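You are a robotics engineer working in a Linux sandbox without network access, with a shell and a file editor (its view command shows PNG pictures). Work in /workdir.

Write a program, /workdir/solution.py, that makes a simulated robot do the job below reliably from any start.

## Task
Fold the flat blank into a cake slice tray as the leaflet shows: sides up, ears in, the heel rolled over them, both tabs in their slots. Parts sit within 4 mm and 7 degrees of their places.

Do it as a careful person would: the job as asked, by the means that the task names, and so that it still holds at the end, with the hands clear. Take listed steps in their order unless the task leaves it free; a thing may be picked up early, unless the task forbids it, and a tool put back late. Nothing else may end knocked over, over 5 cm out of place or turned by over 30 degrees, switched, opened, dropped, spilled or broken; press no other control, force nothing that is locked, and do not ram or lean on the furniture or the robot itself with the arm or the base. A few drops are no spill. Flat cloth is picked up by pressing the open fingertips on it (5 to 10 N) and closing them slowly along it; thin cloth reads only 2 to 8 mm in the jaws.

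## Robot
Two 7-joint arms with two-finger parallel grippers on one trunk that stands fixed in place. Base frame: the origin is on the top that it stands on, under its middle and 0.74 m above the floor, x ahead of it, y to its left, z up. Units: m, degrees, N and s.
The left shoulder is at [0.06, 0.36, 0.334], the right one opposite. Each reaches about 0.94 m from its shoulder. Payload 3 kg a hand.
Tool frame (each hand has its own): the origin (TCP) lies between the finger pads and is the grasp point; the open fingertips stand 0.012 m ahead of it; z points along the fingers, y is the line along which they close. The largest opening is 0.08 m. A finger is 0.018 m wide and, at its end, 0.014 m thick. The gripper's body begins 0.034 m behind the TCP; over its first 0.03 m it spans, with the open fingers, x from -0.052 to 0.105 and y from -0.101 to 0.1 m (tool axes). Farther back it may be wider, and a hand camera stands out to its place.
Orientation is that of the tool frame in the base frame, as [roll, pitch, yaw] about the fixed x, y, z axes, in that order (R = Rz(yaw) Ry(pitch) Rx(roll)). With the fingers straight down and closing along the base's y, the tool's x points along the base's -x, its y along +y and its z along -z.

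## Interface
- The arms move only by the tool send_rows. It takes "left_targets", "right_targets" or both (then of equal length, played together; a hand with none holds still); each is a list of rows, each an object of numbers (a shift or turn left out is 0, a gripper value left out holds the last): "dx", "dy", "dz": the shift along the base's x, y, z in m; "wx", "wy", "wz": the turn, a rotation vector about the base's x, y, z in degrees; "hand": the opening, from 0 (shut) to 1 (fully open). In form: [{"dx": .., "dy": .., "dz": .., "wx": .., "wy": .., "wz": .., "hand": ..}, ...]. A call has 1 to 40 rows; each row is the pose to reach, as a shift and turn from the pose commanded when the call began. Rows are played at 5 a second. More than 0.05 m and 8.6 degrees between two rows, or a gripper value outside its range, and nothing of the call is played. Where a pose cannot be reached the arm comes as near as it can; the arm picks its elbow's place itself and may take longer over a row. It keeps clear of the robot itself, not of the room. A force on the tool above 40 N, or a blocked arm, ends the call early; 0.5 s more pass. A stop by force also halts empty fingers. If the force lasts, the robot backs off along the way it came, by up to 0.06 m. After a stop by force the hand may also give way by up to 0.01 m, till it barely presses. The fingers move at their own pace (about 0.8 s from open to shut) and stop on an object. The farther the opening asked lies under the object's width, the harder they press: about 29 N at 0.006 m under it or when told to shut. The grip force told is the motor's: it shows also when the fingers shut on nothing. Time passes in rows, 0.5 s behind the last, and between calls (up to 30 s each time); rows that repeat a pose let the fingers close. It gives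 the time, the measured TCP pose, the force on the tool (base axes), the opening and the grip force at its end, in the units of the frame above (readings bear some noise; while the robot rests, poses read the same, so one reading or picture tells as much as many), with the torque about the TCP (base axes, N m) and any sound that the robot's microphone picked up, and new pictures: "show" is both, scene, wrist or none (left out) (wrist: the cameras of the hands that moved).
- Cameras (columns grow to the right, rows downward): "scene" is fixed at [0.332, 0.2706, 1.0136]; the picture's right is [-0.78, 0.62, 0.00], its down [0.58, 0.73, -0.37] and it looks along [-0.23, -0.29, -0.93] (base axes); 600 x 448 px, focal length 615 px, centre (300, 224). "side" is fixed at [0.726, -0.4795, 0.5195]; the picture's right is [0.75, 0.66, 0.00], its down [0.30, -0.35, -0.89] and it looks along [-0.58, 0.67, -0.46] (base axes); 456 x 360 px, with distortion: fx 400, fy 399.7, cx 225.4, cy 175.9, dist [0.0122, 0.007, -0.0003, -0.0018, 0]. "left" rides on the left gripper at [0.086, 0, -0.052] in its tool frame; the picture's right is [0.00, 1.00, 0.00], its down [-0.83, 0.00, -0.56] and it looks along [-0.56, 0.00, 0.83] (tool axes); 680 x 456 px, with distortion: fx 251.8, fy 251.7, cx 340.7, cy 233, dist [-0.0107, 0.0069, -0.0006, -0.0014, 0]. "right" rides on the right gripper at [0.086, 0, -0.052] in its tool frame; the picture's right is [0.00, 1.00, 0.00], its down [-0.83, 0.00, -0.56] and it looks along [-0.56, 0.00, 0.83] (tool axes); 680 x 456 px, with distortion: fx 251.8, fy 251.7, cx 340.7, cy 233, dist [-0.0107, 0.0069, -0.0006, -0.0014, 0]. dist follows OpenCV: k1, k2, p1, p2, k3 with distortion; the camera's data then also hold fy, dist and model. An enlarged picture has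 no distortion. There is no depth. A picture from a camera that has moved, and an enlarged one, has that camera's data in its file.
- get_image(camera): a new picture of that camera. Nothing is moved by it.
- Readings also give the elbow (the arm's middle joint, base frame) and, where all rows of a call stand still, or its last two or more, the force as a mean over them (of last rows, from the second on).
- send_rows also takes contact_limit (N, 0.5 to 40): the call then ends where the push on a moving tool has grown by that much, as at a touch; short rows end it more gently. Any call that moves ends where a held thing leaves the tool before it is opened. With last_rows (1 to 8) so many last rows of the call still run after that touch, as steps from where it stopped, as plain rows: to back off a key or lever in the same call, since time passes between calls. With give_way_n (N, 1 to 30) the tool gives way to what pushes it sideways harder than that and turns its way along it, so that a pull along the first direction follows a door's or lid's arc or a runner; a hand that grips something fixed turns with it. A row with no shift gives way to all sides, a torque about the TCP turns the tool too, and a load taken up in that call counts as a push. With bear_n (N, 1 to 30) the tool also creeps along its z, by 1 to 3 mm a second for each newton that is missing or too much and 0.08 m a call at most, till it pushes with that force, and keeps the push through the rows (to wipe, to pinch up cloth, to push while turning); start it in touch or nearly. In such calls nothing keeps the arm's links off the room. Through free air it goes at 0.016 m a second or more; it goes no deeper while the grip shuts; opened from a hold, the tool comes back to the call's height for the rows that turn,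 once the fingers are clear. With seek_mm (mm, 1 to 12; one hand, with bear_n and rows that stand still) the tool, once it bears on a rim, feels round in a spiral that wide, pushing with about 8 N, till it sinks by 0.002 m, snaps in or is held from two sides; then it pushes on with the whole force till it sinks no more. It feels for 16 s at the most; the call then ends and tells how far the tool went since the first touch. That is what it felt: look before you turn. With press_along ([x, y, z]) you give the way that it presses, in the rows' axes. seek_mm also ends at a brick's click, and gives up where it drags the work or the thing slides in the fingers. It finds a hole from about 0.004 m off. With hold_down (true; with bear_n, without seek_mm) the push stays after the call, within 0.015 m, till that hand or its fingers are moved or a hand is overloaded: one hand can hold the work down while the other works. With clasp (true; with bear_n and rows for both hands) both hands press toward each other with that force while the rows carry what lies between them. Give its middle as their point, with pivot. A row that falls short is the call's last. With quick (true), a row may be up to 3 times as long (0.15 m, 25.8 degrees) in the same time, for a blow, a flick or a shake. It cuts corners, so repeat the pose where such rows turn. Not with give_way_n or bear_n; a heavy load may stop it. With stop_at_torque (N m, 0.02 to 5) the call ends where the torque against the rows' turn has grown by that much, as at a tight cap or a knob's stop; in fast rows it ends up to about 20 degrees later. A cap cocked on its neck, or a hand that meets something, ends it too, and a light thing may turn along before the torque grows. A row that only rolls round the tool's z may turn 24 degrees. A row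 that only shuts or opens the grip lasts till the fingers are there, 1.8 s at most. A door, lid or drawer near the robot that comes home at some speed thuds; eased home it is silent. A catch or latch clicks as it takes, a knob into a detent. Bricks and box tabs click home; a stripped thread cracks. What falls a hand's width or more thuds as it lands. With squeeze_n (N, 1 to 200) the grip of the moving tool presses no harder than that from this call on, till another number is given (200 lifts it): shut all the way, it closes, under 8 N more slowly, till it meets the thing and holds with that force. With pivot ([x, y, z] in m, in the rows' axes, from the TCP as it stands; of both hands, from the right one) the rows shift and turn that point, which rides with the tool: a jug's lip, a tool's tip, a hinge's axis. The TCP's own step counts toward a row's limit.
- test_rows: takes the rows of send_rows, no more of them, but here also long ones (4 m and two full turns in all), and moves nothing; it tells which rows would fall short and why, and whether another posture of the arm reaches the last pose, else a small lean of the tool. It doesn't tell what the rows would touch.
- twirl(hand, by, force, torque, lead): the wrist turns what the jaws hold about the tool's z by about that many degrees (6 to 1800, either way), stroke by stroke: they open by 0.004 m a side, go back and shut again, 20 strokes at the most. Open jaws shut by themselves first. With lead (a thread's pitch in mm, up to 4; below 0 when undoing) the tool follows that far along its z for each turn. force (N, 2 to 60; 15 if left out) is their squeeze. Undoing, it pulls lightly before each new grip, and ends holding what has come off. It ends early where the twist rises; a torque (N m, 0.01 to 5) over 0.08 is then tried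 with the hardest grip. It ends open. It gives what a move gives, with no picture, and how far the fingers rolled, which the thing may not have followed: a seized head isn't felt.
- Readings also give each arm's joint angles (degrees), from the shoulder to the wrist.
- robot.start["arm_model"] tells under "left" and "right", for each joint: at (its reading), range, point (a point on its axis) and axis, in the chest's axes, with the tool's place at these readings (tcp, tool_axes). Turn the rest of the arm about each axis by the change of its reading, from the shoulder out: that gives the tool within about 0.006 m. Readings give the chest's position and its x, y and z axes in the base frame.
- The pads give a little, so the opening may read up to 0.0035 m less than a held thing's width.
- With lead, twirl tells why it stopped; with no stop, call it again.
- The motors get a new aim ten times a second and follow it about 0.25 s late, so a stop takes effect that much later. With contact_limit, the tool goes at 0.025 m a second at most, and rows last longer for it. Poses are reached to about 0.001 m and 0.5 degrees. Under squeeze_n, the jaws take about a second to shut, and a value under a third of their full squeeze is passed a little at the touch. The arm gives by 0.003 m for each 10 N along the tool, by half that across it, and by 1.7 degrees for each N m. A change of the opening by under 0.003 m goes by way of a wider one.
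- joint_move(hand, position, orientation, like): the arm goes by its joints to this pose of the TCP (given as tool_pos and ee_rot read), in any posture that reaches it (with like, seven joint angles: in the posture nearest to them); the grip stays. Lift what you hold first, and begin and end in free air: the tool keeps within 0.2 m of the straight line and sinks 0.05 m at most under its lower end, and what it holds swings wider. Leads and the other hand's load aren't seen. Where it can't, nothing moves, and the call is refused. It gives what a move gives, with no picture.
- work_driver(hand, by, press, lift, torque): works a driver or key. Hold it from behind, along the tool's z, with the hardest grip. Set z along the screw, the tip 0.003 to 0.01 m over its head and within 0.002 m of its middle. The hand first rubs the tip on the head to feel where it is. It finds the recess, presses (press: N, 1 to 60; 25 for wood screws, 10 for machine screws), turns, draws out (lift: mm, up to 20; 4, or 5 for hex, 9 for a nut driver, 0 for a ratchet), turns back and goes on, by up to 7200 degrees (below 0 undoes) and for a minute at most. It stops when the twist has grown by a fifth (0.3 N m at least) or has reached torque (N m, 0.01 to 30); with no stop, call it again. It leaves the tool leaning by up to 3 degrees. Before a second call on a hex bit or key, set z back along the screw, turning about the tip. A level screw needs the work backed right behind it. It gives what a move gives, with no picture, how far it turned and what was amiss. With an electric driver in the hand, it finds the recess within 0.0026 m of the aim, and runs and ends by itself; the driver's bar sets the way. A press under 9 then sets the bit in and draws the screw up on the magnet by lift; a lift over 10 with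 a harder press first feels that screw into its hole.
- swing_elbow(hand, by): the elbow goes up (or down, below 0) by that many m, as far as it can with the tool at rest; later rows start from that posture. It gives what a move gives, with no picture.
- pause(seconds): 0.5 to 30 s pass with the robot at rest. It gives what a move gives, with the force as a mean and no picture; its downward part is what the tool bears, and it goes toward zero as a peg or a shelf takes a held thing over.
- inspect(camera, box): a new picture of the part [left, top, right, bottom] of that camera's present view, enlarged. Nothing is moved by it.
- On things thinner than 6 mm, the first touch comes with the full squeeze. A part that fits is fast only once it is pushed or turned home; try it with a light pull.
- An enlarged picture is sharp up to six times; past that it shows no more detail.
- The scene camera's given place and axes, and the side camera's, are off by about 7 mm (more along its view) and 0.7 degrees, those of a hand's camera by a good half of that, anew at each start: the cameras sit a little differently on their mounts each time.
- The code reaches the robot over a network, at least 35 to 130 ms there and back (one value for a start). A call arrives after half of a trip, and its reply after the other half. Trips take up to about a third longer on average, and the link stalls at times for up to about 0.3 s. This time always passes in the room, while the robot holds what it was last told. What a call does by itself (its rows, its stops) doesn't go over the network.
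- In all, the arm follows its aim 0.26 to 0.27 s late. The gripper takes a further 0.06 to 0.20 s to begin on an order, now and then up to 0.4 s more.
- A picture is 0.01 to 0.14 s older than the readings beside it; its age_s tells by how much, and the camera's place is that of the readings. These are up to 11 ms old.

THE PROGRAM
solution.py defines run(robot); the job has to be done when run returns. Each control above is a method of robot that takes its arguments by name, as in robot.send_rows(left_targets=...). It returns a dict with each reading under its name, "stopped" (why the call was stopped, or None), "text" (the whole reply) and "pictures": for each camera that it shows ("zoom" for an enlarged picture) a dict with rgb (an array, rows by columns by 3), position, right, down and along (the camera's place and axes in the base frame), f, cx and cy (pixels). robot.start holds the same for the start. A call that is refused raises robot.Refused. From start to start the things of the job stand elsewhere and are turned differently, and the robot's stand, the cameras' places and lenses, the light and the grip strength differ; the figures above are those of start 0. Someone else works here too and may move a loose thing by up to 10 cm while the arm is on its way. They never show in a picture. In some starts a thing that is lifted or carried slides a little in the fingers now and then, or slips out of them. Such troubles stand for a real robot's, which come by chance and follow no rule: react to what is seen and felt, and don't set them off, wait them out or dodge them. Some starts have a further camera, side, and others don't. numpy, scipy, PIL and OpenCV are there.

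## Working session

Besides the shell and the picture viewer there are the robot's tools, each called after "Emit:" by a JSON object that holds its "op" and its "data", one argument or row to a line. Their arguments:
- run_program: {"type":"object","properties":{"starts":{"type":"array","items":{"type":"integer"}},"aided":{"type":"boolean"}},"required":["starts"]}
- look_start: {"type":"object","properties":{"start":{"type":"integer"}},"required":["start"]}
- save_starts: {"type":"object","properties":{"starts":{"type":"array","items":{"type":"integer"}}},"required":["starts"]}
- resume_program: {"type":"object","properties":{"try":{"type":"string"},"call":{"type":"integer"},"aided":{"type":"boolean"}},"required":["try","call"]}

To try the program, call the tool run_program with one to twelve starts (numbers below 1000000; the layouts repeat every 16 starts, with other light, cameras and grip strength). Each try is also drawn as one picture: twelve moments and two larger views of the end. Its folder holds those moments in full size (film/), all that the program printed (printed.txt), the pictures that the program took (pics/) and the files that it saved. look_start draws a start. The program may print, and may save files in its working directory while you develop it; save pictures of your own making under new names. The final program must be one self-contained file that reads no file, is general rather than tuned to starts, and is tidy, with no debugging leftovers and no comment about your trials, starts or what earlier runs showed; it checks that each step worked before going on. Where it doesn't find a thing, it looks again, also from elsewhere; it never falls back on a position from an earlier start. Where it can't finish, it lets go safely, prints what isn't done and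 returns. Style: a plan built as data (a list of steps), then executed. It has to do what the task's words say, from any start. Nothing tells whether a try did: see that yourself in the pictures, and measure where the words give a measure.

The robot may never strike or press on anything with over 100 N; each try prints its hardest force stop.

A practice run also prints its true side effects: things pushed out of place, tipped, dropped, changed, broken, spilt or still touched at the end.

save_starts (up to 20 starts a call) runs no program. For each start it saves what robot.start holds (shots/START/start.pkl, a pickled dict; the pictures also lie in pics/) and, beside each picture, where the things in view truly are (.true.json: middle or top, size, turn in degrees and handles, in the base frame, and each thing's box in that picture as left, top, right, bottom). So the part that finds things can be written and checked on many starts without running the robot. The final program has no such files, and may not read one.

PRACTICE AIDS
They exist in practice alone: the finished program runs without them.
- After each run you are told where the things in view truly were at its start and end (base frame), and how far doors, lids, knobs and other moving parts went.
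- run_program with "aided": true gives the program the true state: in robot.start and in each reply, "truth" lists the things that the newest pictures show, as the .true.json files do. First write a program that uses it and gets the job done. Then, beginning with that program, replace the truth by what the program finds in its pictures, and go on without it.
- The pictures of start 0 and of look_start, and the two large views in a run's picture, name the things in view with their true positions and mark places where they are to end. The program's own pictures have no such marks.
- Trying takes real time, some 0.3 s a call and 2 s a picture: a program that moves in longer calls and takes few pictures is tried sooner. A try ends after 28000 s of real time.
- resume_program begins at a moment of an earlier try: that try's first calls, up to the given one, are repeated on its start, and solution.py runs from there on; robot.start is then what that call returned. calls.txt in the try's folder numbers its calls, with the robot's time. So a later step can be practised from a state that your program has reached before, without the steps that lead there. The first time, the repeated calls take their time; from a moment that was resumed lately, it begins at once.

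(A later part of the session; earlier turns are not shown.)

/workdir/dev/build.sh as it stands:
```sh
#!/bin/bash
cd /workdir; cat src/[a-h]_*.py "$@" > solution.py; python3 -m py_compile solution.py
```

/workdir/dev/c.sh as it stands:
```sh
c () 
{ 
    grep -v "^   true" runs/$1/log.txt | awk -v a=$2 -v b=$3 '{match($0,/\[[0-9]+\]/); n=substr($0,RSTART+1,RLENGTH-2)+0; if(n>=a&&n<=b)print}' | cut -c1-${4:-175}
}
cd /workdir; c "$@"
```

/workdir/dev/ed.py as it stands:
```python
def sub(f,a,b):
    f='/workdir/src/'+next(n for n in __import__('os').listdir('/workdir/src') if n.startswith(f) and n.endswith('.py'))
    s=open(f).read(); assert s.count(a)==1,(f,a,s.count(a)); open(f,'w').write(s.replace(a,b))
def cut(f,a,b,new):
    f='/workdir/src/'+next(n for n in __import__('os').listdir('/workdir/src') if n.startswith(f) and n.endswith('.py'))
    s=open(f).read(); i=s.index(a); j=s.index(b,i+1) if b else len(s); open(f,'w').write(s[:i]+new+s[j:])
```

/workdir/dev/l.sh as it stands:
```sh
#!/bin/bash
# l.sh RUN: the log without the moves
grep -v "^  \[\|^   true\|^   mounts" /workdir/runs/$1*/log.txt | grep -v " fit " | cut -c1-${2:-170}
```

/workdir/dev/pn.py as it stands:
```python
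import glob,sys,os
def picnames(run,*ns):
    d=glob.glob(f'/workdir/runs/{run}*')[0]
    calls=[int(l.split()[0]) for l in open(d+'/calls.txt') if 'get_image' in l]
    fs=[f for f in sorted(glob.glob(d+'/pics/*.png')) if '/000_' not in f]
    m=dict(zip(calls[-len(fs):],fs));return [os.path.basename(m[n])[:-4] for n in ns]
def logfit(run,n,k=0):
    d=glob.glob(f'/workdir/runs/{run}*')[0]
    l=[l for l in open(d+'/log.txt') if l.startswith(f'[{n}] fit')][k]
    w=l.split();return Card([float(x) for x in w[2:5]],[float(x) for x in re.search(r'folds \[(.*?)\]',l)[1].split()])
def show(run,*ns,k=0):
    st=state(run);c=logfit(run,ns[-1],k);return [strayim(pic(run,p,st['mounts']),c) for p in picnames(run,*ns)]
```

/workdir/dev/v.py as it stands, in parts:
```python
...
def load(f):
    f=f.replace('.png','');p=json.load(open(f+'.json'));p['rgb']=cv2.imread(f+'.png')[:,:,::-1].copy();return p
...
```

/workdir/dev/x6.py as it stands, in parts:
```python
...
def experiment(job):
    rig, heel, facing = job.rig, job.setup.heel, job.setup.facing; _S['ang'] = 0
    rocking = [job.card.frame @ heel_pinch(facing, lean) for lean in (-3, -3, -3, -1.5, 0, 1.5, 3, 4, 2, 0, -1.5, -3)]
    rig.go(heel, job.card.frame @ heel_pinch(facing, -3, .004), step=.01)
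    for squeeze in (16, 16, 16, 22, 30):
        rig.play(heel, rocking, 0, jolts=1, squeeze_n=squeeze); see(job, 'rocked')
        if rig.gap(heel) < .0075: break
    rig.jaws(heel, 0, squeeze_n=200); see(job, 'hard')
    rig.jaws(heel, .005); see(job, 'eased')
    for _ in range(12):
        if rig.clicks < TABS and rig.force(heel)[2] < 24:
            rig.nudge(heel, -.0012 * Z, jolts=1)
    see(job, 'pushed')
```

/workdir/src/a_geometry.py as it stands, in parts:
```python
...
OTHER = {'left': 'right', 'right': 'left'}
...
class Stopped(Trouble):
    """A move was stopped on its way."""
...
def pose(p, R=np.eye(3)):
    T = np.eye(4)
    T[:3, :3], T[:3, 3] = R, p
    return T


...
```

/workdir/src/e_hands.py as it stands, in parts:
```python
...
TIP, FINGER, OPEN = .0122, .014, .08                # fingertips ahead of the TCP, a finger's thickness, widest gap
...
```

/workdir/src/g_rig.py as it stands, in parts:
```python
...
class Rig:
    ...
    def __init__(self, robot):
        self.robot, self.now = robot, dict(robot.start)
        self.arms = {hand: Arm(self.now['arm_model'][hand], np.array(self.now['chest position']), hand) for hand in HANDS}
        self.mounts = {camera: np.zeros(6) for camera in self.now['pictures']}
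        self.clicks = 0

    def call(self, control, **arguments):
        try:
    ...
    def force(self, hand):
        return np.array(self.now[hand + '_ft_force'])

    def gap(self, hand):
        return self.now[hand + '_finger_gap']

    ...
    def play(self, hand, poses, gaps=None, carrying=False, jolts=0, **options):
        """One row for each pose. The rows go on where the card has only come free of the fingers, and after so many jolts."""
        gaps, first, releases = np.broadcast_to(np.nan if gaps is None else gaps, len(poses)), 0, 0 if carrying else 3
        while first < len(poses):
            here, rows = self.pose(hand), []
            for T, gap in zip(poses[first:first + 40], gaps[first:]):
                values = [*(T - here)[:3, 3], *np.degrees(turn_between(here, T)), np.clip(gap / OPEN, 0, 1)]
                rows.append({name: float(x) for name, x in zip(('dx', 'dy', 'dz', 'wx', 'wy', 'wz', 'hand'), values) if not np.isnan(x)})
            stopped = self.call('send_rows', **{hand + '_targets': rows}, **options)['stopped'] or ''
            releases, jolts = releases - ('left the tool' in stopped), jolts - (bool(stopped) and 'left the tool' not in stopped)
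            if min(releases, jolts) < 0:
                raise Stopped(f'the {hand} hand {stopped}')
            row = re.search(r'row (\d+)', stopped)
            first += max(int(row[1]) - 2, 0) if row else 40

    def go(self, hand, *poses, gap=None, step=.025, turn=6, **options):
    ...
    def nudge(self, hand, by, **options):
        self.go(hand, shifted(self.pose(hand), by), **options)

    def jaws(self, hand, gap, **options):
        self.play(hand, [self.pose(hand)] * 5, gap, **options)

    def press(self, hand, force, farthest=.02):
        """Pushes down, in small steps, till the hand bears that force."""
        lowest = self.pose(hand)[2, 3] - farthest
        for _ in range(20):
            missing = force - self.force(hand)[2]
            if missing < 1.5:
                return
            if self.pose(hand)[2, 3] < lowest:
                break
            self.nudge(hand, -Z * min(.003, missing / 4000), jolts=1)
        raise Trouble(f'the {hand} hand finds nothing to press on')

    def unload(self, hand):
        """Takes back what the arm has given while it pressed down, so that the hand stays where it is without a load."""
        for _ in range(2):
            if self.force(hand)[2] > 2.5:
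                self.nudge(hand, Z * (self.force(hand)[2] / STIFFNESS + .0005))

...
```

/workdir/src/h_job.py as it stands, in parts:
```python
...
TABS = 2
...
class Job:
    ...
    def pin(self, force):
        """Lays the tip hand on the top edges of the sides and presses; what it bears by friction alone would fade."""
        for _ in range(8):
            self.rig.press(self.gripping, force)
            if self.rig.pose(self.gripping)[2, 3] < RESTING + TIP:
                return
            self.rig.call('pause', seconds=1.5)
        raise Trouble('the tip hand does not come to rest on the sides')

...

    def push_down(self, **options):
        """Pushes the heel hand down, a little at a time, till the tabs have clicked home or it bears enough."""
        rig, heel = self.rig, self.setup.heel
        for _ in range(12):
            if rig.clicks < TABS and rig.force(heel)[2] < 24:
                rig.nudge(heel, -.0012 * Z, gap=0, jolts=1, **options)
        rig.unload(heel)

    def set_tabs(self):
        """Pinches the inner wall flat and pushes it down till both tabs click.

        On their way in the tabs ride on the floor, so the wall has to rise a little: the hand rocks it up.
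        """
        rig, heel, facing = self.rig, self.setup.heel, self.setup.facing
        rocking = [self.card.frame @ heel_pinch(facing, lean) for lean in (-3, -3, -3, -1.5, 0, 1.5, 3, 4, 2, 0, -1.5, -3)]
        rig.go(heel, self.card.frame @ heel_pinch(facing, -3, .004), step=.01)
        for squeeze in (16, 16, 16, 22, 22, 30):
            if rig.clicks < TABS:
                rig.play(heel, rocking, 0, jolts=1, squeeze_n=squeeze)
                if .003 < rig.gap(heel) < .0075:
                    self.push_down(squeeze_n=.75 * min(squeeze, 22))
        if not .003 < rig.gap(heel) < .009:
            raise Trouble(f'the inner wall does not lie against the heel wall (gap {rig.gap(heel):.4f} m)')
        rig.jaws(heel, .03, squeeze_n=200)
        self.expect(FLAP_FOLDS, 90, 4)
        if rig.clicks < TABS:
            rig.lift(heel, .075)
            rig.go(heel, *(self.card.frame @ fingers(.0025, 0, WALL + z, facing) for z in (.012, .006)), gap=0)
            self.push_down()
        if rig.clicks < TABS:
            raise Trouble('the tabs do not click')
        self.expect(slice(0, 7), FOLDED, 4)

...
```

Emit:
{"op": "resume_program", "data": {
  "try": "075_start127",
  "call": 256,
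  "aided": true
}}

```text
start 127: the program ran to its end; ended at 576 s after 14 calls; force stops 0; side effects: slice heel is still touched; slice inner is still touched; slice right side is still touched; slice left side is still touched; picture: runs/082_start127/film.png
truly, at the start (base frame, m): cake slice blank middle [0.191, 0.053, 0.001], turned -26.0 degrees; letter k block middle [0.23, 0.48, 0.012], turned 98.0 degrees
truly, at the end (base frame, m): cake slice blank middle [0.256, -0.202, 0.001], turned -159.0 degrees; cake slice blank inner wall middle [0.226, -0.125, 0.033], turned to 92.9 degrees (shut 90.0, open 0.0); cake slice blank heel wall middle [0.224, -0.121, 0.031], turned to 90.5 degrees (shut 90.0, open 0.0); cake slice blank wall top middle [0.225, -0.123, 0.061], turned to 87.7 degrees (shut 90.0, open 0.0); cake slice blank left ear middle [0.257, -0.11, 0.03], turned to 107.0 degrees (shut 107.0, open 0.0); cake slice blank right side middle [0.229, -0.215, 0.031], turned to 86.9 degrees (shut 90.0, open 0.0); cake slice blank left side middle [0.284, -0.192, 0.031], turned to 88.5 degrees (shut 90.0, open 0.0); leaflet middle [-0.172, 0.027, 0.133], turned 87.0 degrees
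truly, parts that move: cake slice blank inner wall turns from 90 (shut) to 0 (open) degrees: 60.3 at the start, 60.3 to 107.5 on the way, 92.9 at the end; cake slice blank heel wall turns from 90 (shut) to 0 (open) degrees: 90.2 at the start, 90.1 to 90.7 on the way, 90.5 at the end; cake slice blank wall top turns from 90 (shut) to 0 (open) degrees: 102.3 at the start, 72.8 to 102.3 on the way, 87.7 at the end; cake slice blank left ear turns from 107 (shut) to 0 (open) degrees: 107 at the start, 107 to 107.2 on the way, 107 at the end; cake slice blank right side turns from 90 (shut) to 0 (open) degrees: 87 at the start, 86.8 to 87.1 on the way, 86.9 at the end; cake slice blank left side turns from 90 (shut) to 0 (open) degrees: 88.8 at the start, 88.5 to 88.8 on the way, 88.5 at the end
[259] see rocked: [ 88.6  86.8 107.2   nan  90.7  73.7 106.6] tab u 4.0 z 2.7 heel [-2.6 -0.2] yaw -1 tilt 1 clicks 0
[261] see hard: [ 88.6  86.9 107.2   nan  90.6  73.7 106.7] tab u 3.9 z 2.7 heel [-2.6 -0.2] yaw -1 tilt 1 clicks 0
[263] see eased: [ 88.5  86.9 107.2   nan  90.7  72.8 107.5] tab u 4.0 z 2.8 heel [-1.6 -0.6] yaw -1 tilt 1 clicks 0
[270] see pushed: [ 88.5  86.9 107.    nan  90.5  87.7  92.9] tab u 3.9 z 1.6 heel [-1.6 -0.6] yaw -1 tilt 0 clicks 2
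```

```bash
cd /workdir; cut -c1-150 runs/082_start127/log.txt; dev/c.sh 081_start216 198 208 120;  dev/c.sh 081_start217 128 142 150 | awk '!/ fit /||!s[$1]++'; dev/l.sh 081_start114
```

```text
  [257] send l n1 p 5.2 0.2 33.2 F 10.4 -0.7 -2.2 g 17.9/5
  [258] send l n12 p -0.3 0.2 34.8 F 1.8 0.0 2.0 g 6.9/13
see rocked: [ 88.6  86.8 107.2   nan  90.7  73.7 106.6] tab u 4.0 z 2.7 heel [-2.6 -0.2] yaw -1 tilt 1 clicks 0
  [260] send l n5 p -0.1 -0.0 34.5 F 6.9 -0.7 0.4 g 6.2/29
see hard: [ 88.6  86.9 107.2   nan  90.6  73.7 106.7] tab u 3.9 z 2.7 heel [-2.6 -0.2] yaw -1 tilt 1 clicks 0
  [262] send l n5 p 1.2 -0.2 35.1 F 2.9 0.0 -0.6 g 6.6/7
see eased: [ 88.5  86.9 107.2   nan  90.7  72.8 107.5] tab u 4.0 z 2.8 heel [-1.6 -0.6] yaw -1 tilt 1 clicks 0
  [264] send l n1 p 0.9 0.0 33.3 F 5.8 -0.8 -0.3 g 6.5/8
  [265] send l n1 p 0.6 0.0 32.8 F 5.7 -1.4 0.6 g 6.5/8
  [266] send l n1 p 0.2 -0.1 32.5 F 5.8 -1.1 2.3 g 6.6/8
  [267] send l n1 p 0.3 -0.1 32.3 F 3.8 -0.1 5.7 g 6.6/7
  [268] send l n1 p 0.4 -0.0 31.9 F 3.9 0.3 8.8 g 6.6/8
  [269] send l n1 p 0.3 0.0 31.2 F 2.1 1.1 11.0 g 6.6/8 TEXT ['heard: click, click']
see pushed: [ 88.5  86.9 107.    nan  90.5  87.7  92.9] tab u 3.9 z 1.6 heel [-1.6 -0.6] yaw -1 tilt 0 clicks 2
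[199] fit 0.2472 -0.1209 -68.3 moved [-6.541 -1.037] 0.7 folds [65 65 91 88 0 0 0] agree 0.82 95 stray 0.00 doubt 0.2 0.
  [200] send l n4 p -142.6 11.7 75.2 F 0.1 -0.0 0.5 g 0.0/18
  [201] send l n3 p -144.2 12.1 6.2 F -0.1 0.4 0.8 g 0.0/18
  [202] send l n2 p -142.5 12.2 2.2 F -0.2 0.4 -0.3 g 0.0/17
  [203] send l n1 p -142.5 12.3 2.2 F -0.5 -0.2 -0.6 g 0.0/17
  [204] send l n1 p -142.5 12.4 0.4 F 0.3 0.5 0.4 g 0.0/0 STOP stopped in row 1 (left hand): the force on the tool passe
  [205] send l n1 p -142.5 12.4 0.4 F 0.3 0.7 -1.2 g 0.0/0
  [206] send l n6 bear p -137.5 12.5 0.1 F -4.0 0.7 0.8 g 0.0/0
  [207] send l n22 bear p -131.3 12.4 28.9 F -2.7 0.8 0.4 g 0.0/0
  [208] send l n22 bear p -109.3 12.8 53.2 F -0.8 1.0 1.1 g 0.0/0
  [128] join r n0 p -20.8 -36.2 68.5 F 0.3 -0.6 -0.4 g 80.0/0 q [64, 5, -47, 161, -157, -8, -12] dq 2
  [129] join r n0 p -32.3 -160.0 125.8 F -0.0 -0.1 1.0 g 80.0/0 q [53, -4, -44, 156, -147, 2, -12] dq 3
  [130] join r n0 p 61.4 -235.3 206.7 F -0.5 0.1 0.0 g 80.0/0 q [48, -8, -30, 150, -116, 5, -6] dq 1
  [131] join r n0 p 76.3 -294.8 335.3 F 0.4 0.0 0.2 g 80.0/0 q [32, -18, -6, 147, -67, 21, -4] dq 1
  [132] join r n0 p -38.4 -325.2 425.7 F -0.5 0.2 0.4 g 80.0/0 q [17, -22, 2, 136, -32, 38, -4] dq 0
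  [133] join r n0 p -70.5 -302.8 496.9 F -0.0 -0.1 0.4 g 80.0/0 q [1, -25, 9, 126, 4, 55, -4] dq 1
  [134] join r n0 p -137.2 -134.8 457.8 F 0.6 -0.7 0.1 g 80.0/0 q [0, -40, 0, 135, 0, 85, 0] dq 0
[135] fit 0.2435 -0.2509 100.0 moved [-1.644 -0.344] -0.1 folds [59 57 0 0 0 0 0] agree 0.67 58 stray 0.00 doubt 0.3 0.4 0.2 | err -1.7 -0.0 -0.0 true
  [136] send l n7 p 200.6 -0.5 20.3 F -0.1 0.9 0.9 g 79.7/0
  [137] send l n5 p 164.8 0.4 19.4 F 0.6 -0.2 -0.9 g 79.7/0
  [138] send l n5 p 164.3 0.3 19.4 F 0.4 -0.7 -0.4 g 18.2/9
[139] LEAFLET MOVED [0.492, -0.094, 0.133] [0.493, -0.093, 0.133] -97.0
  [139] send l n32 p 374.1 -169.3 19.5 F -0.4 -0.3 -1.1 g 18.1/9
[139] setup ears of 1: ease 9 merit -7 [ 0.289 -0.007] 70 tip left -90 way 1 [[5, -2, 27, 165, 4, 17, -82], [-40, 20, 83, 159, -49, 27, -70]] t 974
  [140] send l n2 p 176.5 -18.4 19.4 F 2.2 -0.4 1.3 g 18.1/8
[140] setup ears of 1: ease 4 merit -13 [0.298 0.003] 65 tip left -90 way 1 [[6, 18, 19, 156, -43, 9, -49], [28, 1, 27, 161, -2, 18, -98]] t 976
  [141] send l n10 p 238.9 -6.1 20.4 F 0.8 0.4 0.0 g 18.1/8
[141] setup ears of 1: ease 17 merit 8 [0.322 0.075] 60 tip left 90 way 0 [[-7, 18, 20, 156, -43, 10, -66], [87, 11, -26, 147, 12, 23, 80]] t 979
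  [142] join r n0 p -284.3 -302.6 293.2 F -0.1 -0.4 0.8 g 80.0/0 q [11, -21, -4, 143, -6, 68, 31] dq 1
== [0] find the blank and the leaflet t 4
[4] leaflet [ 0.291 -0.115] 5 score 0.96
[4] find_card [ 0.009 -0.171  3.333] score 0.92
[4] find_card [ 0.009 -0.171  3.333] score 0.92
== [4] measure the blank and the cameras t 11
[7] find_card [-0.007 -0.165  3.333] score 0.81
[23] find_card [ 0.003 -0.165  3.333] score 0.86
[25] leaflet [ 0.28 -0.11] 5 score 0.99
== [25] fold the left side up t 84
[27] leaflet [ 0.28  -0.105] 4 score 0.91
[27] setup L of 1: None t 89
[27] setup L of 30133: ease 11 merit -5 [ 0.054 -0.155] 30 tip left 90 way 1 [[-20, 27, 82, 157, -57, 32, -55], [85, 11, 20, 164, 147, -6, 17]] t 205
[27] setup L of 1: None t 206
[27] leg left way 15/20 steps 6/6 to [ 0.054 -0.155] 30 q [29, 33, 55, 135, -46, 45, -165]
[42] setup L of 1: None t 260
[42] leg left way 18/20 steps 3/3 to [ 0.054 -0.155] 30 q [30, 35, 47, 130, -66, 31, -103]
[55] setup L of 1: ease 7 merit -10 [ 0.051 -0.149] 27 tip left 90 way 1 [[-21, 27, 81, 157, -57, 32, -59], [84, 12, 21, 163, 147, -7, 21]] t 281
[55] leg left way 18/20 steps 2/2 to [ 0.054 -0.155] 30 q [30, 33, 45, 131, -65, 30, -98]
[65] setup L of 1: ease 10 merit -5 [ 0.052 -0.151] 28 tip left 90 way 1 [[-21, 27, 81, 157, -57, 32, -58], [84, 12, 21, 164, 147, -7, 20]] t 298
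== [111] fold the right side up t 519
[113] leaflet [ 0.28 -0.11] 4 score 0.91
[113] setup R of 1: None t 522
[113] setup R of 30133: ease 20 merit 13 [0.29  0.308] -110 tip right 90 way 1 [[85, 20, -5, 130, 4, 30, -10], [32, 18, -32, 153, -139, -14, -58]] t 545
[113] setup R of 1: None t 545
[113] leg right way 9/12 steps 7/16 to [ 0.07  -0.137] -5 q [73, 14, 9, 155, 149, -20, -24]
[130] setup R of 1: None t 580
[130] leg right way 9/12 steps 6/16 to [ 0.093 -0.147] -25 q [59, 12, 18, 159, 151, -20, -7]
[140] setup R of 1: None t 595
[140] leg left way 1/12 steps 9/16 to [ 0.153 -0.106] -55 q [30, 40, 56, 132, -44, 35, -76]
[161] setup R of 1: None t 645
[161] leg left way 9/12 steps 16/16 to [0.175 0.13 ] -80 q [25, 47, 52, 120, -54, 34, -14]
[173] setup R of 1: ease 2 merit -22 [0.172 0.128] -77 tip right 90 way 3 [[114, 17, -45, 143, -153, -27, 104], [76, 17, -29, 156, -142, -13, 25]] t 676
[173] leg right way 9/12 steps 16/16 to [0.29  0.308] -110 q [38, 13, 36, 153, -2, 24, -135]
[192] setup R of 1: ease 20 merit 13 [0.289 0.307] -108 tip right 90 way 1 [[56, 21, 23, 131, -16, 30, 1], [32, 18, -32, 154, -139, -14, -57]] t 720
== [230] turn the left ear in t 897
[232] leaflet [ 0.28 -0.11] 4 score 0.78
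[232] setup ears of 1: None t 902
[232] setup ears of 30133: ease 8 merit -3 [0.175 0.07 ] -80 tip right -90 way 1 [[97, 13, -46, 148, -156, -24, 109], [114, 12, -55, 152, -155, -23, -135]] t 966
[232] setup ears of 1: None t 966
[232] leg right way 6/9 steps 14/16 to [0.173 0.16 ] -95 q [55, 62, 23, 65, -13, 57, -89]
[256] setup ears of 1: None t 1037
[256] leg right way 3/9 steps 9/9 to [0.175 0.07 ] -80 q [44, 35, 31, 122, -43, 23, -151]
[274] setup ears of 1: ease 9 merit -6 [0.174 0.071] -81 tip right 90 way 0 [[104, 15, -53, 149, -151, -25, 106], [114, 11, -56, 153, -155, -23, 44]] t 1062
REFUSED joint_move was refused: it found no way there; nothing moved {'left': [66, 2, -2, 152, -60, 35, 33], 'right': [105, 15, -55, 149, -150, -25, 104]} left [83.0, 2.0
== [306] turn the right ear in t 1191
== [314] raise the heel wall t 1221
[316] leaflet [ 0.216 -0.137] 25 score 0.57
[316] setup heel of 1: None t 1225
[316] setup heel of 30133: ease 3 merit -15 [0.174 0.205] 30 tip left -90 way 1 [[49, 16, -45, 145, -154, -26, 11], [22, 28, 63, 130, -38, 43, -8]] t 1248
[335] scout [0.5, 0.6]
[335] setup heel of 30133: ease 4 merit -13 [ 0.225 -0.254] -60 tip right 90 way 0 [[31, 14, -54, 149, -151, -25, 12], [52, 19, 25, 125, -13, 39, -64]] t 1335
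[335] setup heel of 1: None t 1335
[335] leg right way 5/9 steps 15/16 to [ 0.19  -0.172] -70 q [48, 24, 27, 134, -47, 27, -73]
[349] setup heel of 1: None t 1376
[349] leg left way 6/9 steps 9/9 to [ 0.225 -0.254] -60 q [37, 21, 35, 144, -7, 19, -84]
[366] setup heel of 1: ease 8 merit -3 [ 0.221 -0.25 ] -62 tip right 90 way 0 [[32, 13, -54, 151, -153, -24, 15], [51, 18, 26, 126, -12, 38, -66]] t 1411
== [409] roll the heel over the ears t 1507
== [411] press the tabs into their slots t 1516
== [477] take the hands off t 1599
== [486] see that the tray holds t 1609
== [486] put the arms away t 1609
the tray is folded
```

```bash
cd /workdir; grep -E "^\[(228|235|241|25.)\] fit" runs/081_start209/log.txt | cut -c1-200; cat dev/v.py | head -30; for r in runs/081*; do awk '/the (left|right) ear in/{f=1} /raise the heel/{f=0} f&&/ fit /{l=$0} /^==/{if(l)print substr(l,index(l,"true"),40); l=""}' $r/log.txt | tr '\n' ' '; echo; done
```

```text
[228] fit 0.2534 -0.1295 -72.9 moved [-0.657 5.485] -2.1 folds [90 89 90 90 0 0 0] agree 0.53 67 stray 0.01 doubt 0.2 0.3 0.1 | err 0.2 0.1 0.1 true [ 92 90 127 86 0 1 0]
[228] fit 0.2534 -0.1296 -72.9 moved [-0.538 5.477] -2.1 folds [90 89 90 15 0 0 0] agree 0.54 65 stray 0.01 doubt 0.2 0.3 0.1 | err 0.3 0.1 0.1 true [ 92 90 127 86 0 1 0]
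[228] fit 0.2533 -0.1295 -72.8 moved [-0.653 5.417] -2.1 folds [90 89 90 30 0 0 0] agree 0.62 79 stray 0.01 doubt 0.2 0.3 0.1 | err 0.2 0.1 0.2 true [ 92 90 127 86 0 1 0]
[228] fit 0.2534 -0.1295 -72.9 moved [-0.657 5.485] -2.1 folds [90 89 90 60 0 0 0] agree 0.53 67 stray 0.01 doubt 0.2 0.3 0.1 | err 0.2 0.1 0.1 true [ 92 90 127 86 0 1 0]
[228] fit 0.2534 -0.1295 -72.9 moved [-0.657 5.485] -2.1 folds [90 89 90 90 0 0 0] agree 0.53 67 stray 0.01 doubt 0.2 0.3 0.1 | err 0.2 0.1 0.1 true [ 92 90 127 86 0 1 0]
[235] fit 0.2525 -0.1249 -72.6 moved [-4.645 0.539] 0.3 folds [58 58 89 38 0 0 0] agree 0.93 99 stray 0.05 doubt 0.3 0.4 0.2 | err -0.3 0.8 0.4 true [58 58 88 86 0 1 0]
[235] fit 0.2525 -0.1249 -72.6 moved [-4.674 0.568] 0.2 folds [58 58 89 0 0 0 0] agree 0.95 101 stray 0.13 doubt 0.3 0.4 0.2 | err -0.4 0.7 0.4 true [58 58 88 86 0 1 0]
[235] fit 0.2526 -0.1250 -72.6 moved [-4.563 0.6 ] 0.3 folds [58 58 89 41 0 0 0] agree 0.92 97 stray 0.03 doubt 0.3 0.4 0.2 | err -0.3 0.9 0.4 true [58 58 88 86 0 1 0]
[235] fit 0.2522 -0.1248 -72.6 moved [-4.853 0.359] 0.2 folds [58 57 89 83 0 0 0] agree 1.12 115 stray 0.00 doubt 0.2 0.4 0.2 | err -0.5 0.6 0.4 true [58 58 88 86 0 1 0]
[235] fit 0.2524 -0.1248 -72.6 moved [-4.837 0.469] 0.2 folds [58 57 89 92 0 0 0] agree 1.18 115 stray 0.00 doubt 0.2 0.4 0.2 | err -0.5 0.7 0.4 true [58 58 88 86 0 1 0]
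[241] fit 0.2524 -0.1250 -72.7 moved [0.172 0.06 ] -0.0 folds [58 57 89 91 0 0 0] agree 1.18 117 stray 0.00 doubt 0.2 0.3 0.1 | err -0.4 0.6 0.3 true [58 58 88 86 0 1 0]
[251] fit 0.2534 -0.1240 -72.8 moved [-0.634 1.288] -0.1 folds [90 90 89 91 0 0 0] agree 0.52 71 stray 0.01 doubt 0.2 0.3 0.1 | err -0.4 0.5 0.2 true [92 90 88 86 0 1 0]
[257] fit 0.2549 -0.1228 -73.5 moved [-0.64 1.73] -0.8 folds [90 90 89 90 0 0 0] agree 0.53 73 stray 0.01 doubt 0.2 0.3 0.1 | err -0.3 -0.2 -0.5 true [92 90 87 88 0 1 0]
[257] fit 0.2549 -0.1229 -73.5 moved [-0.62 1.72] -0.8 folds [90 90 89 17 0 0 0] agree 0.57 75 stray 0.01 doubt 0.2 0.3 0.1 | err -0.3 -0.2 -0.5 true [92 90 87 88 0 1 0]
[257] fit 0.2549 -0.1228 -73.5 moved [-0.646 1.725] -0.8 folds [90 90 89 30 0 0 0] agree 0.54 75 stray 0.01 doubt 0.2 0.3 0.1 | err -0.3 -0.2 -0.5 true [92 90 87 88 0 1 0]
[257] fit 0.2549 -0.1228 -73.5 moved [-0.64 1.73] -0.8 folds [90 90 89 60 0 0 0] agree 0.53 73 stray 0.01 doubt 0.2 0.3 0.1 | err -0.3 -0.2 -0.5 true [92 90 87 88 0 1 0]
[257] fit 0.2549 -0.1228 -73.5 moved [-0.64 1.73] -0.8 folds [90 90 89 90 0 0 0] agree 0.53 73 stray 0.01 doubt 0.2 0.3 0.1 | err -0.3 -0.2 -0.5 true [92 90 87 88 0 1 0]
exec(open('/workdir/dev/study.py').read());exec(open('/workdir/src/c_card.py').read());exec(open('/workdir/src/d_vision.py').read())
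import glob
def load(f):
    f=f.replace('.png','');p=json.load(open(f+'.json'));p['rgb']=cv2.imread(f+'.png')[:,:,::-1].copy();return p
def draw(view,card,k=1):
    im=cv2.resize(view.rgb[:,:,::-1].astype(np.uint8),None,fx=k,fy=k,interpolation=cv2.INTER_CUBIC)
    panel,P,n=view.silhouette(card)
    if len(P):
        px=view.project(moved(card.panels()[panel],P[:,None])[:,0]);off=view.edges(px,n,4)
        for p,o in zip(px,off): cv2.circle(im,tuple(np.int32((p+.5)*k*16-8)),20,(0,255,255) if abs(o)<1.5 else (0,0,255),-1,cv2.LINE_AA,4)
    return im
def sheet(ims,cols,W=640,name='a'):
    H=int(W*.7);o=[]
    for im in ims:
        k=min(W/im.shape[1],H/im.shape[0]);im=cv2.resize(im,None,fx=k,fy=k,interpolation=cv2.INTER_AREA);c=np.zeros((H,W,3),np.uint8);c[:im.shape[0],:im.shape[1]]=im[:H,:W];o.append(c)
    while len(o)%cols:o.append(o[0]*0)
    cv2.imwrite(f'/workdir/view/{name}.png',np.vstack([np.hstack(o[i:i+cols]) for i in range(0,len(o),cols)]))
import pickle,base64
def state(run,n=None):
    fs=sorted(glob.glob(f'/workdir/runs/{run}*/state_*.txt'))
    f=fs[-1] if n is None else [x for x in fs if int(x[-7:-4])==n][0]
    return pickle.loads(base64.b64decode(open(f).read()))
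def pic(run,name,mounts):
    f=glob.glob(f'/workdir/runs/{run}*/pics/{name}*.png')[0];return View(load(f),mounts[f.split('_')[-1][:-4]])
def strayim(v,c):
    im=draw(v,c);depth=cv2.distanceTransform(v.cover(c)[2::4,2::4].copy(),cv2.DIST_L2,3);band=(depth>3.5)&(depth<7)
    im[band&(v.green>.85)]=(255,0,255);return im
exec(open('/workdir/dev/pn.py').read())
true [90 91 87 0 0 0 0] true [90 91 87 87 0 0 0] 
true [90 92 88 0 0 0 0] true [ 90 92 88 109 0 0 0] 
true [92 90 86 0 0 0 0] true [92 90 86 87 0 0 0] 
true [ 92 89 131 0 0 1 0] true [58 58 88 86 0 1 0] true [92 90 87 88 0 1 0] 
true [92 90 88 0 0 0 0] true [91 90 87 87 0 0 0] 
true [91 90 87 0 0 1 0] true [91 90 87 87 0 1 0] 
true [91 90 88 0 0 1 0] true [91 90 88 87 0 1 0] 
true [92 90 88 0 0 1 0] true [92 90 88 88 0 1 0] 
true [90 92 88 0 0 1 0] true [ 90 92 88 124 0 1 0] 
true [90 92 88 0 0 0 0] true [90 92 88 86 0 0 0] 
true [92 90 87 0 0 0 0] true [92 90 87 87 0 0 0] 
true [92 90 88 0 0 0 0] true [92 90 88 87 0 0 0] 
```

```bash
cd /workdir; cat > /tmp/e1.py <<'EOF'
import sys; sys.path.insert(0,'dev')
from ed import *
sub('g', '''        self.clicks = 0

''', '''        self.holds = {}                             # the force that a hand is to keep pressing with
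        self.clicks = 0

''')
sub('g', '''                raise Stopped(f'the {hand} hand {stopped}')
''', '''                raise Stopped(f'the {hand} hand {stopped}')
            if stopped and OTHER[hand] in self.holds:       # a stop slackens both arms
                self.press(OTHER[hand], self.holds.pop(OTHER[hand]))
''')
sub('g', '''            if missing < 1.5:
                return
''', '''            if missing < 1.5:
                self.holds[hand] = force
                return
''')
sub('g', '''without a load."""
''', '''without a load."""
        self.holds.pop(hand, None)
''')
sub('g', '''        for _ in range(8):
            if self.force(hand)[2] > 1.8:
                self.nudge(hand, .0006 * Z)
            elif self.pose(hand)[2, 3] > TIP + .00105:
                self.nudge(hand, -Z * max(.0005, self.pose(hand)[2, 3] - TIP - .0012), jolts=1)
''', '''        for _ in range(12):
            if self.force(hand)[2] > 1.8:
                self.nudge(hand, .0006 * Z)
            elif self.pose(hand)[2, 3] > TIP + .00105:
                self.nudge(hand, -Z * max(.0005, self.pose(hand)[2, 3] - TIP - .002), jolts=1)
''')
sub('h', '''    def push_down(self, **options):''', '''    def push_down(self):''')
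sub('h', '''-.0012 * Z, gap=0, jolts=1, **options)''', '''-.0012 * Z, jolts=1)''')
sub('h', '''        for squeeze in (16, 16, 16, 22, 22, 30):
            if rig.clicks < TABS:
                rig.play(heel, rocking, 0, jolts=1, squeeze_n=squeeze)
                if .003 < rig.gap(heel) < .0075:
                    self.push_down(squeeze_n=.75 * min(squeeze, 22))
''', '''        for squeeze in (16, 16, 16, 22, 30):
            if rig.clicks < TABS:
                rig.play(heel, rocking, 0, jolts=1, squeeze_n=squeeze)
                if .003 < rig.gap(heel) < .0075:
                    rig.jaws(heel, .0047, squeeze_n=200)        # a light pinch, in which the walls can slide
                    self.push_down()
''')
EOF
python3 /tmp/e1.py; dev/build.sh dev/dbg.py; grep -h "n[0-9]* bear" runs/081*/log.txt | awk '$4=="n6"' | head -50 | cut -c1-90; grep -c "left the tool" runs/081*/log.txt; grep -h "left the tool" runs/081*/log.txt | cut -c1-130 | head -20
```

```text
  [97] send l n6 bear p 179.4 76.8 0.1 F 3.5 1.6 -0.2 g 0.1/31
  [216] send r n6 bear p 180.0 -79.3 0.7 F 1.1 -2.8 0.4 g 0.0/21
  [392] send l n6 bear p -137.5 11.7 0.3 F -3.2 -0.2 0.5 g 0.0/29
  [57] send l n6 bear p 178.7 77.2 1.0 F 1.6 3.2 0.3 g 0.3/21
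  [69] send l n6 bear p 178.5 76.6 0.5 F 3.2 3.9 0.1 g 0.3/21
  [103] send l n6 bear p 179.1 -76.8 1.2 F 2.8 -3.3 -0.2 g 0.3/21
  [222] send l n6 bear p -136.7 12.4 0.3 F -0.9 0.1 0.2 g 0.1/22
  [223] send l n6 bear p -131.3 12.0 0.2 F -1.3 -0.5 -0.4 g 0.1/21
  [256] send l n6 bear p -137.7 12.2 0.3 F -2.3 0.7 0.5 g 0.1/22
  [58] send r n6 bear p 179.2 76.2 1.1 F 1.1 3.2 0.4 g 0.3/27
  [94] send r n6 bear p 177.9 -78.0 0.2 F 3.2 -4.7 1.2 g 0.3/27
  [201] send r n6 bear p -137.3 11.6 1.2 F -2.5 0.7 0.8 g 0.1/26
  [65] send l n6 bear p 179.6 77.7 0.7 F 3.0 3.7 0.5 g 0.0/20
  [78] send l n6 bear p 178.9 76.9 0.1 F 3.8 4.4 1.1 g 0.0/20
  [114] send l n6 bear p 178.6 -76.9 0.8 F 1.3 -2.8 0.0 g 0.0/21
  [278] send l n6 bear p -137.2 12.5 0.4 F -2.9 0.6 0.5 g 0.2/21
  [279] send l n6 bear p -136.8 12.5 0.3 F -3.4 -0.4 0.8 g 0.2/20
  [57] send l n6 bear p 178.6 77.8 0.9 F 3.0 4.6 0.4 g 0.0/16
  [69] send l n6 bear p 179.3 76.3 0.9 F -0.0 4.5 1.0 g 0.0/15
  [102] send l n6 bear p 178.6 -76.0 0.6 F 1.6 -2.7 1.0 g 0.0/16
  [103] send l n6 bear p 178.7 -75.7 0.6 F 2.3 -2.8 -0.5 g 0.0/16
  [215] send r n6 bear p -138.0 12.1 0.2 F -3.7 0.7 0.0 g 0.0/14
  [86] send l n6 bear p 179.7 77.3 0.7 F 1.8 4.5 1.7 g 0.0/24
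  [130] send l n6 bear p 179.3 -76.3 0.8 F 3.1 -3.3 -0.3 g 0.0/24
  [236] send r n6 bear p -137.1 12.4 0.0 F -4.6 1.3 0.5 g 0.2/25
  [80] send r n6 bear p 179.8 77.2 0.9 F 1.8 3.3 0.4 g 0.0/20
  [117] send r n6 bear p 180.4 -77.5 0.2 F 4.0 -2.7 -0.5 g 0.0/20
  [235] send r n6 bear p -139.2 12.6 0.3 F -2.9 -1.1 1.7 g 0.1/20
  [62] send l n6 bear p 178.4 77.9 0.8 F 3.1 3.5 1.4 g 0.2/25
  [96] send l n6 bear p 179.8 -76.7 0.6 F 2.7 -4.7 1.0 g 0.2/26
  [208] send l n6 bear p -138.0 12.1 0.4 F -3.6 0.5 -0.1 g 0.2/26
  [59] send r n6 bear p 178.0 76.9 0.9 F 3.0 4.5 0.5 g 0.2/23
  [103] send r n6 bear p 178.7 -77.7 1.0 F 2.4 -3.5 0.5 g 0.2/23
  [234] send r n6 bear p -137.4 11.9 0.2 F -3.7 -1.5 0.3 g 0.0/21
  [64] send l n6 bear p 180.0 76.4 0.8 F 2.9 5.0 1.8 g 0.0/19
  [99] send l n6 bear p 178.0 -77.8 0.5 F 2.4 -3.5 -0.3 g 0.0/19
  [206] send l n6 bear p -137.5 12.5 0.1 F -4.0 0.7 0.8 g 0.0/0
  [75] send l n6 bear p 178.4 77.8 0.2 F 2.2 3.6 1.3 g 0.0/32
  [110] send l n6 bear p 179.0 -75.9 1.0 F 1.3 -3.9 0.2 g 0.0/32
  [200] send r n6 bear p -137.6 12.4 0.2 F -4.4 0.5 2.9 g 0.0/33
  [69] send r n6 bear p 177.8 77.1 0.1 F 2.1 3.0 1.3 g 0.3/30
  [104] send r n6 bear p 179.2 -78.1 0.2 F 2.7 -3.3 1.6 g 0.3/30
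  [214] send r n6 bear p -139.0 12.9 0.4 F -4.6 0.0 1.7 g 0.0/29
runs/081_start114/log.txt:0
runs/081_start127/log.txt:1
runs/081_start208/log.txt:0
runs/081_start209/log.txt:0
runs/081_start211/log.txt:0
runs/081_start212/log.txt:1
runs/081_start213/log.txt:0
runs/081_start214/log.txt:0
runs/081_start215/log.txt:0
runs/081_start216/log.txt:0
runs/081_start217/log.txt:0
runs/081_start218/log.txt:1
  [216] send l n4 p -79.8 0.4 131.9 F 0.3 0.3 -1.1 g 0.1/21 STOP stopped in row 2 (right hand): the held thing left the tool; the 
  [246] send l n1 p 171.9 3.3 15.6 F 0.2 0.1 0.4 g 43.7/0 STOP stopped in row 1 (left hand): the held thing left the tool; the com
  [224] send l n1 p 169.6 2.1 16.7 F 0.8 -0.7 -0.3 g 43.2/0 STOP stopped in row 1 (left hand): the held thing left the tool; the c
```

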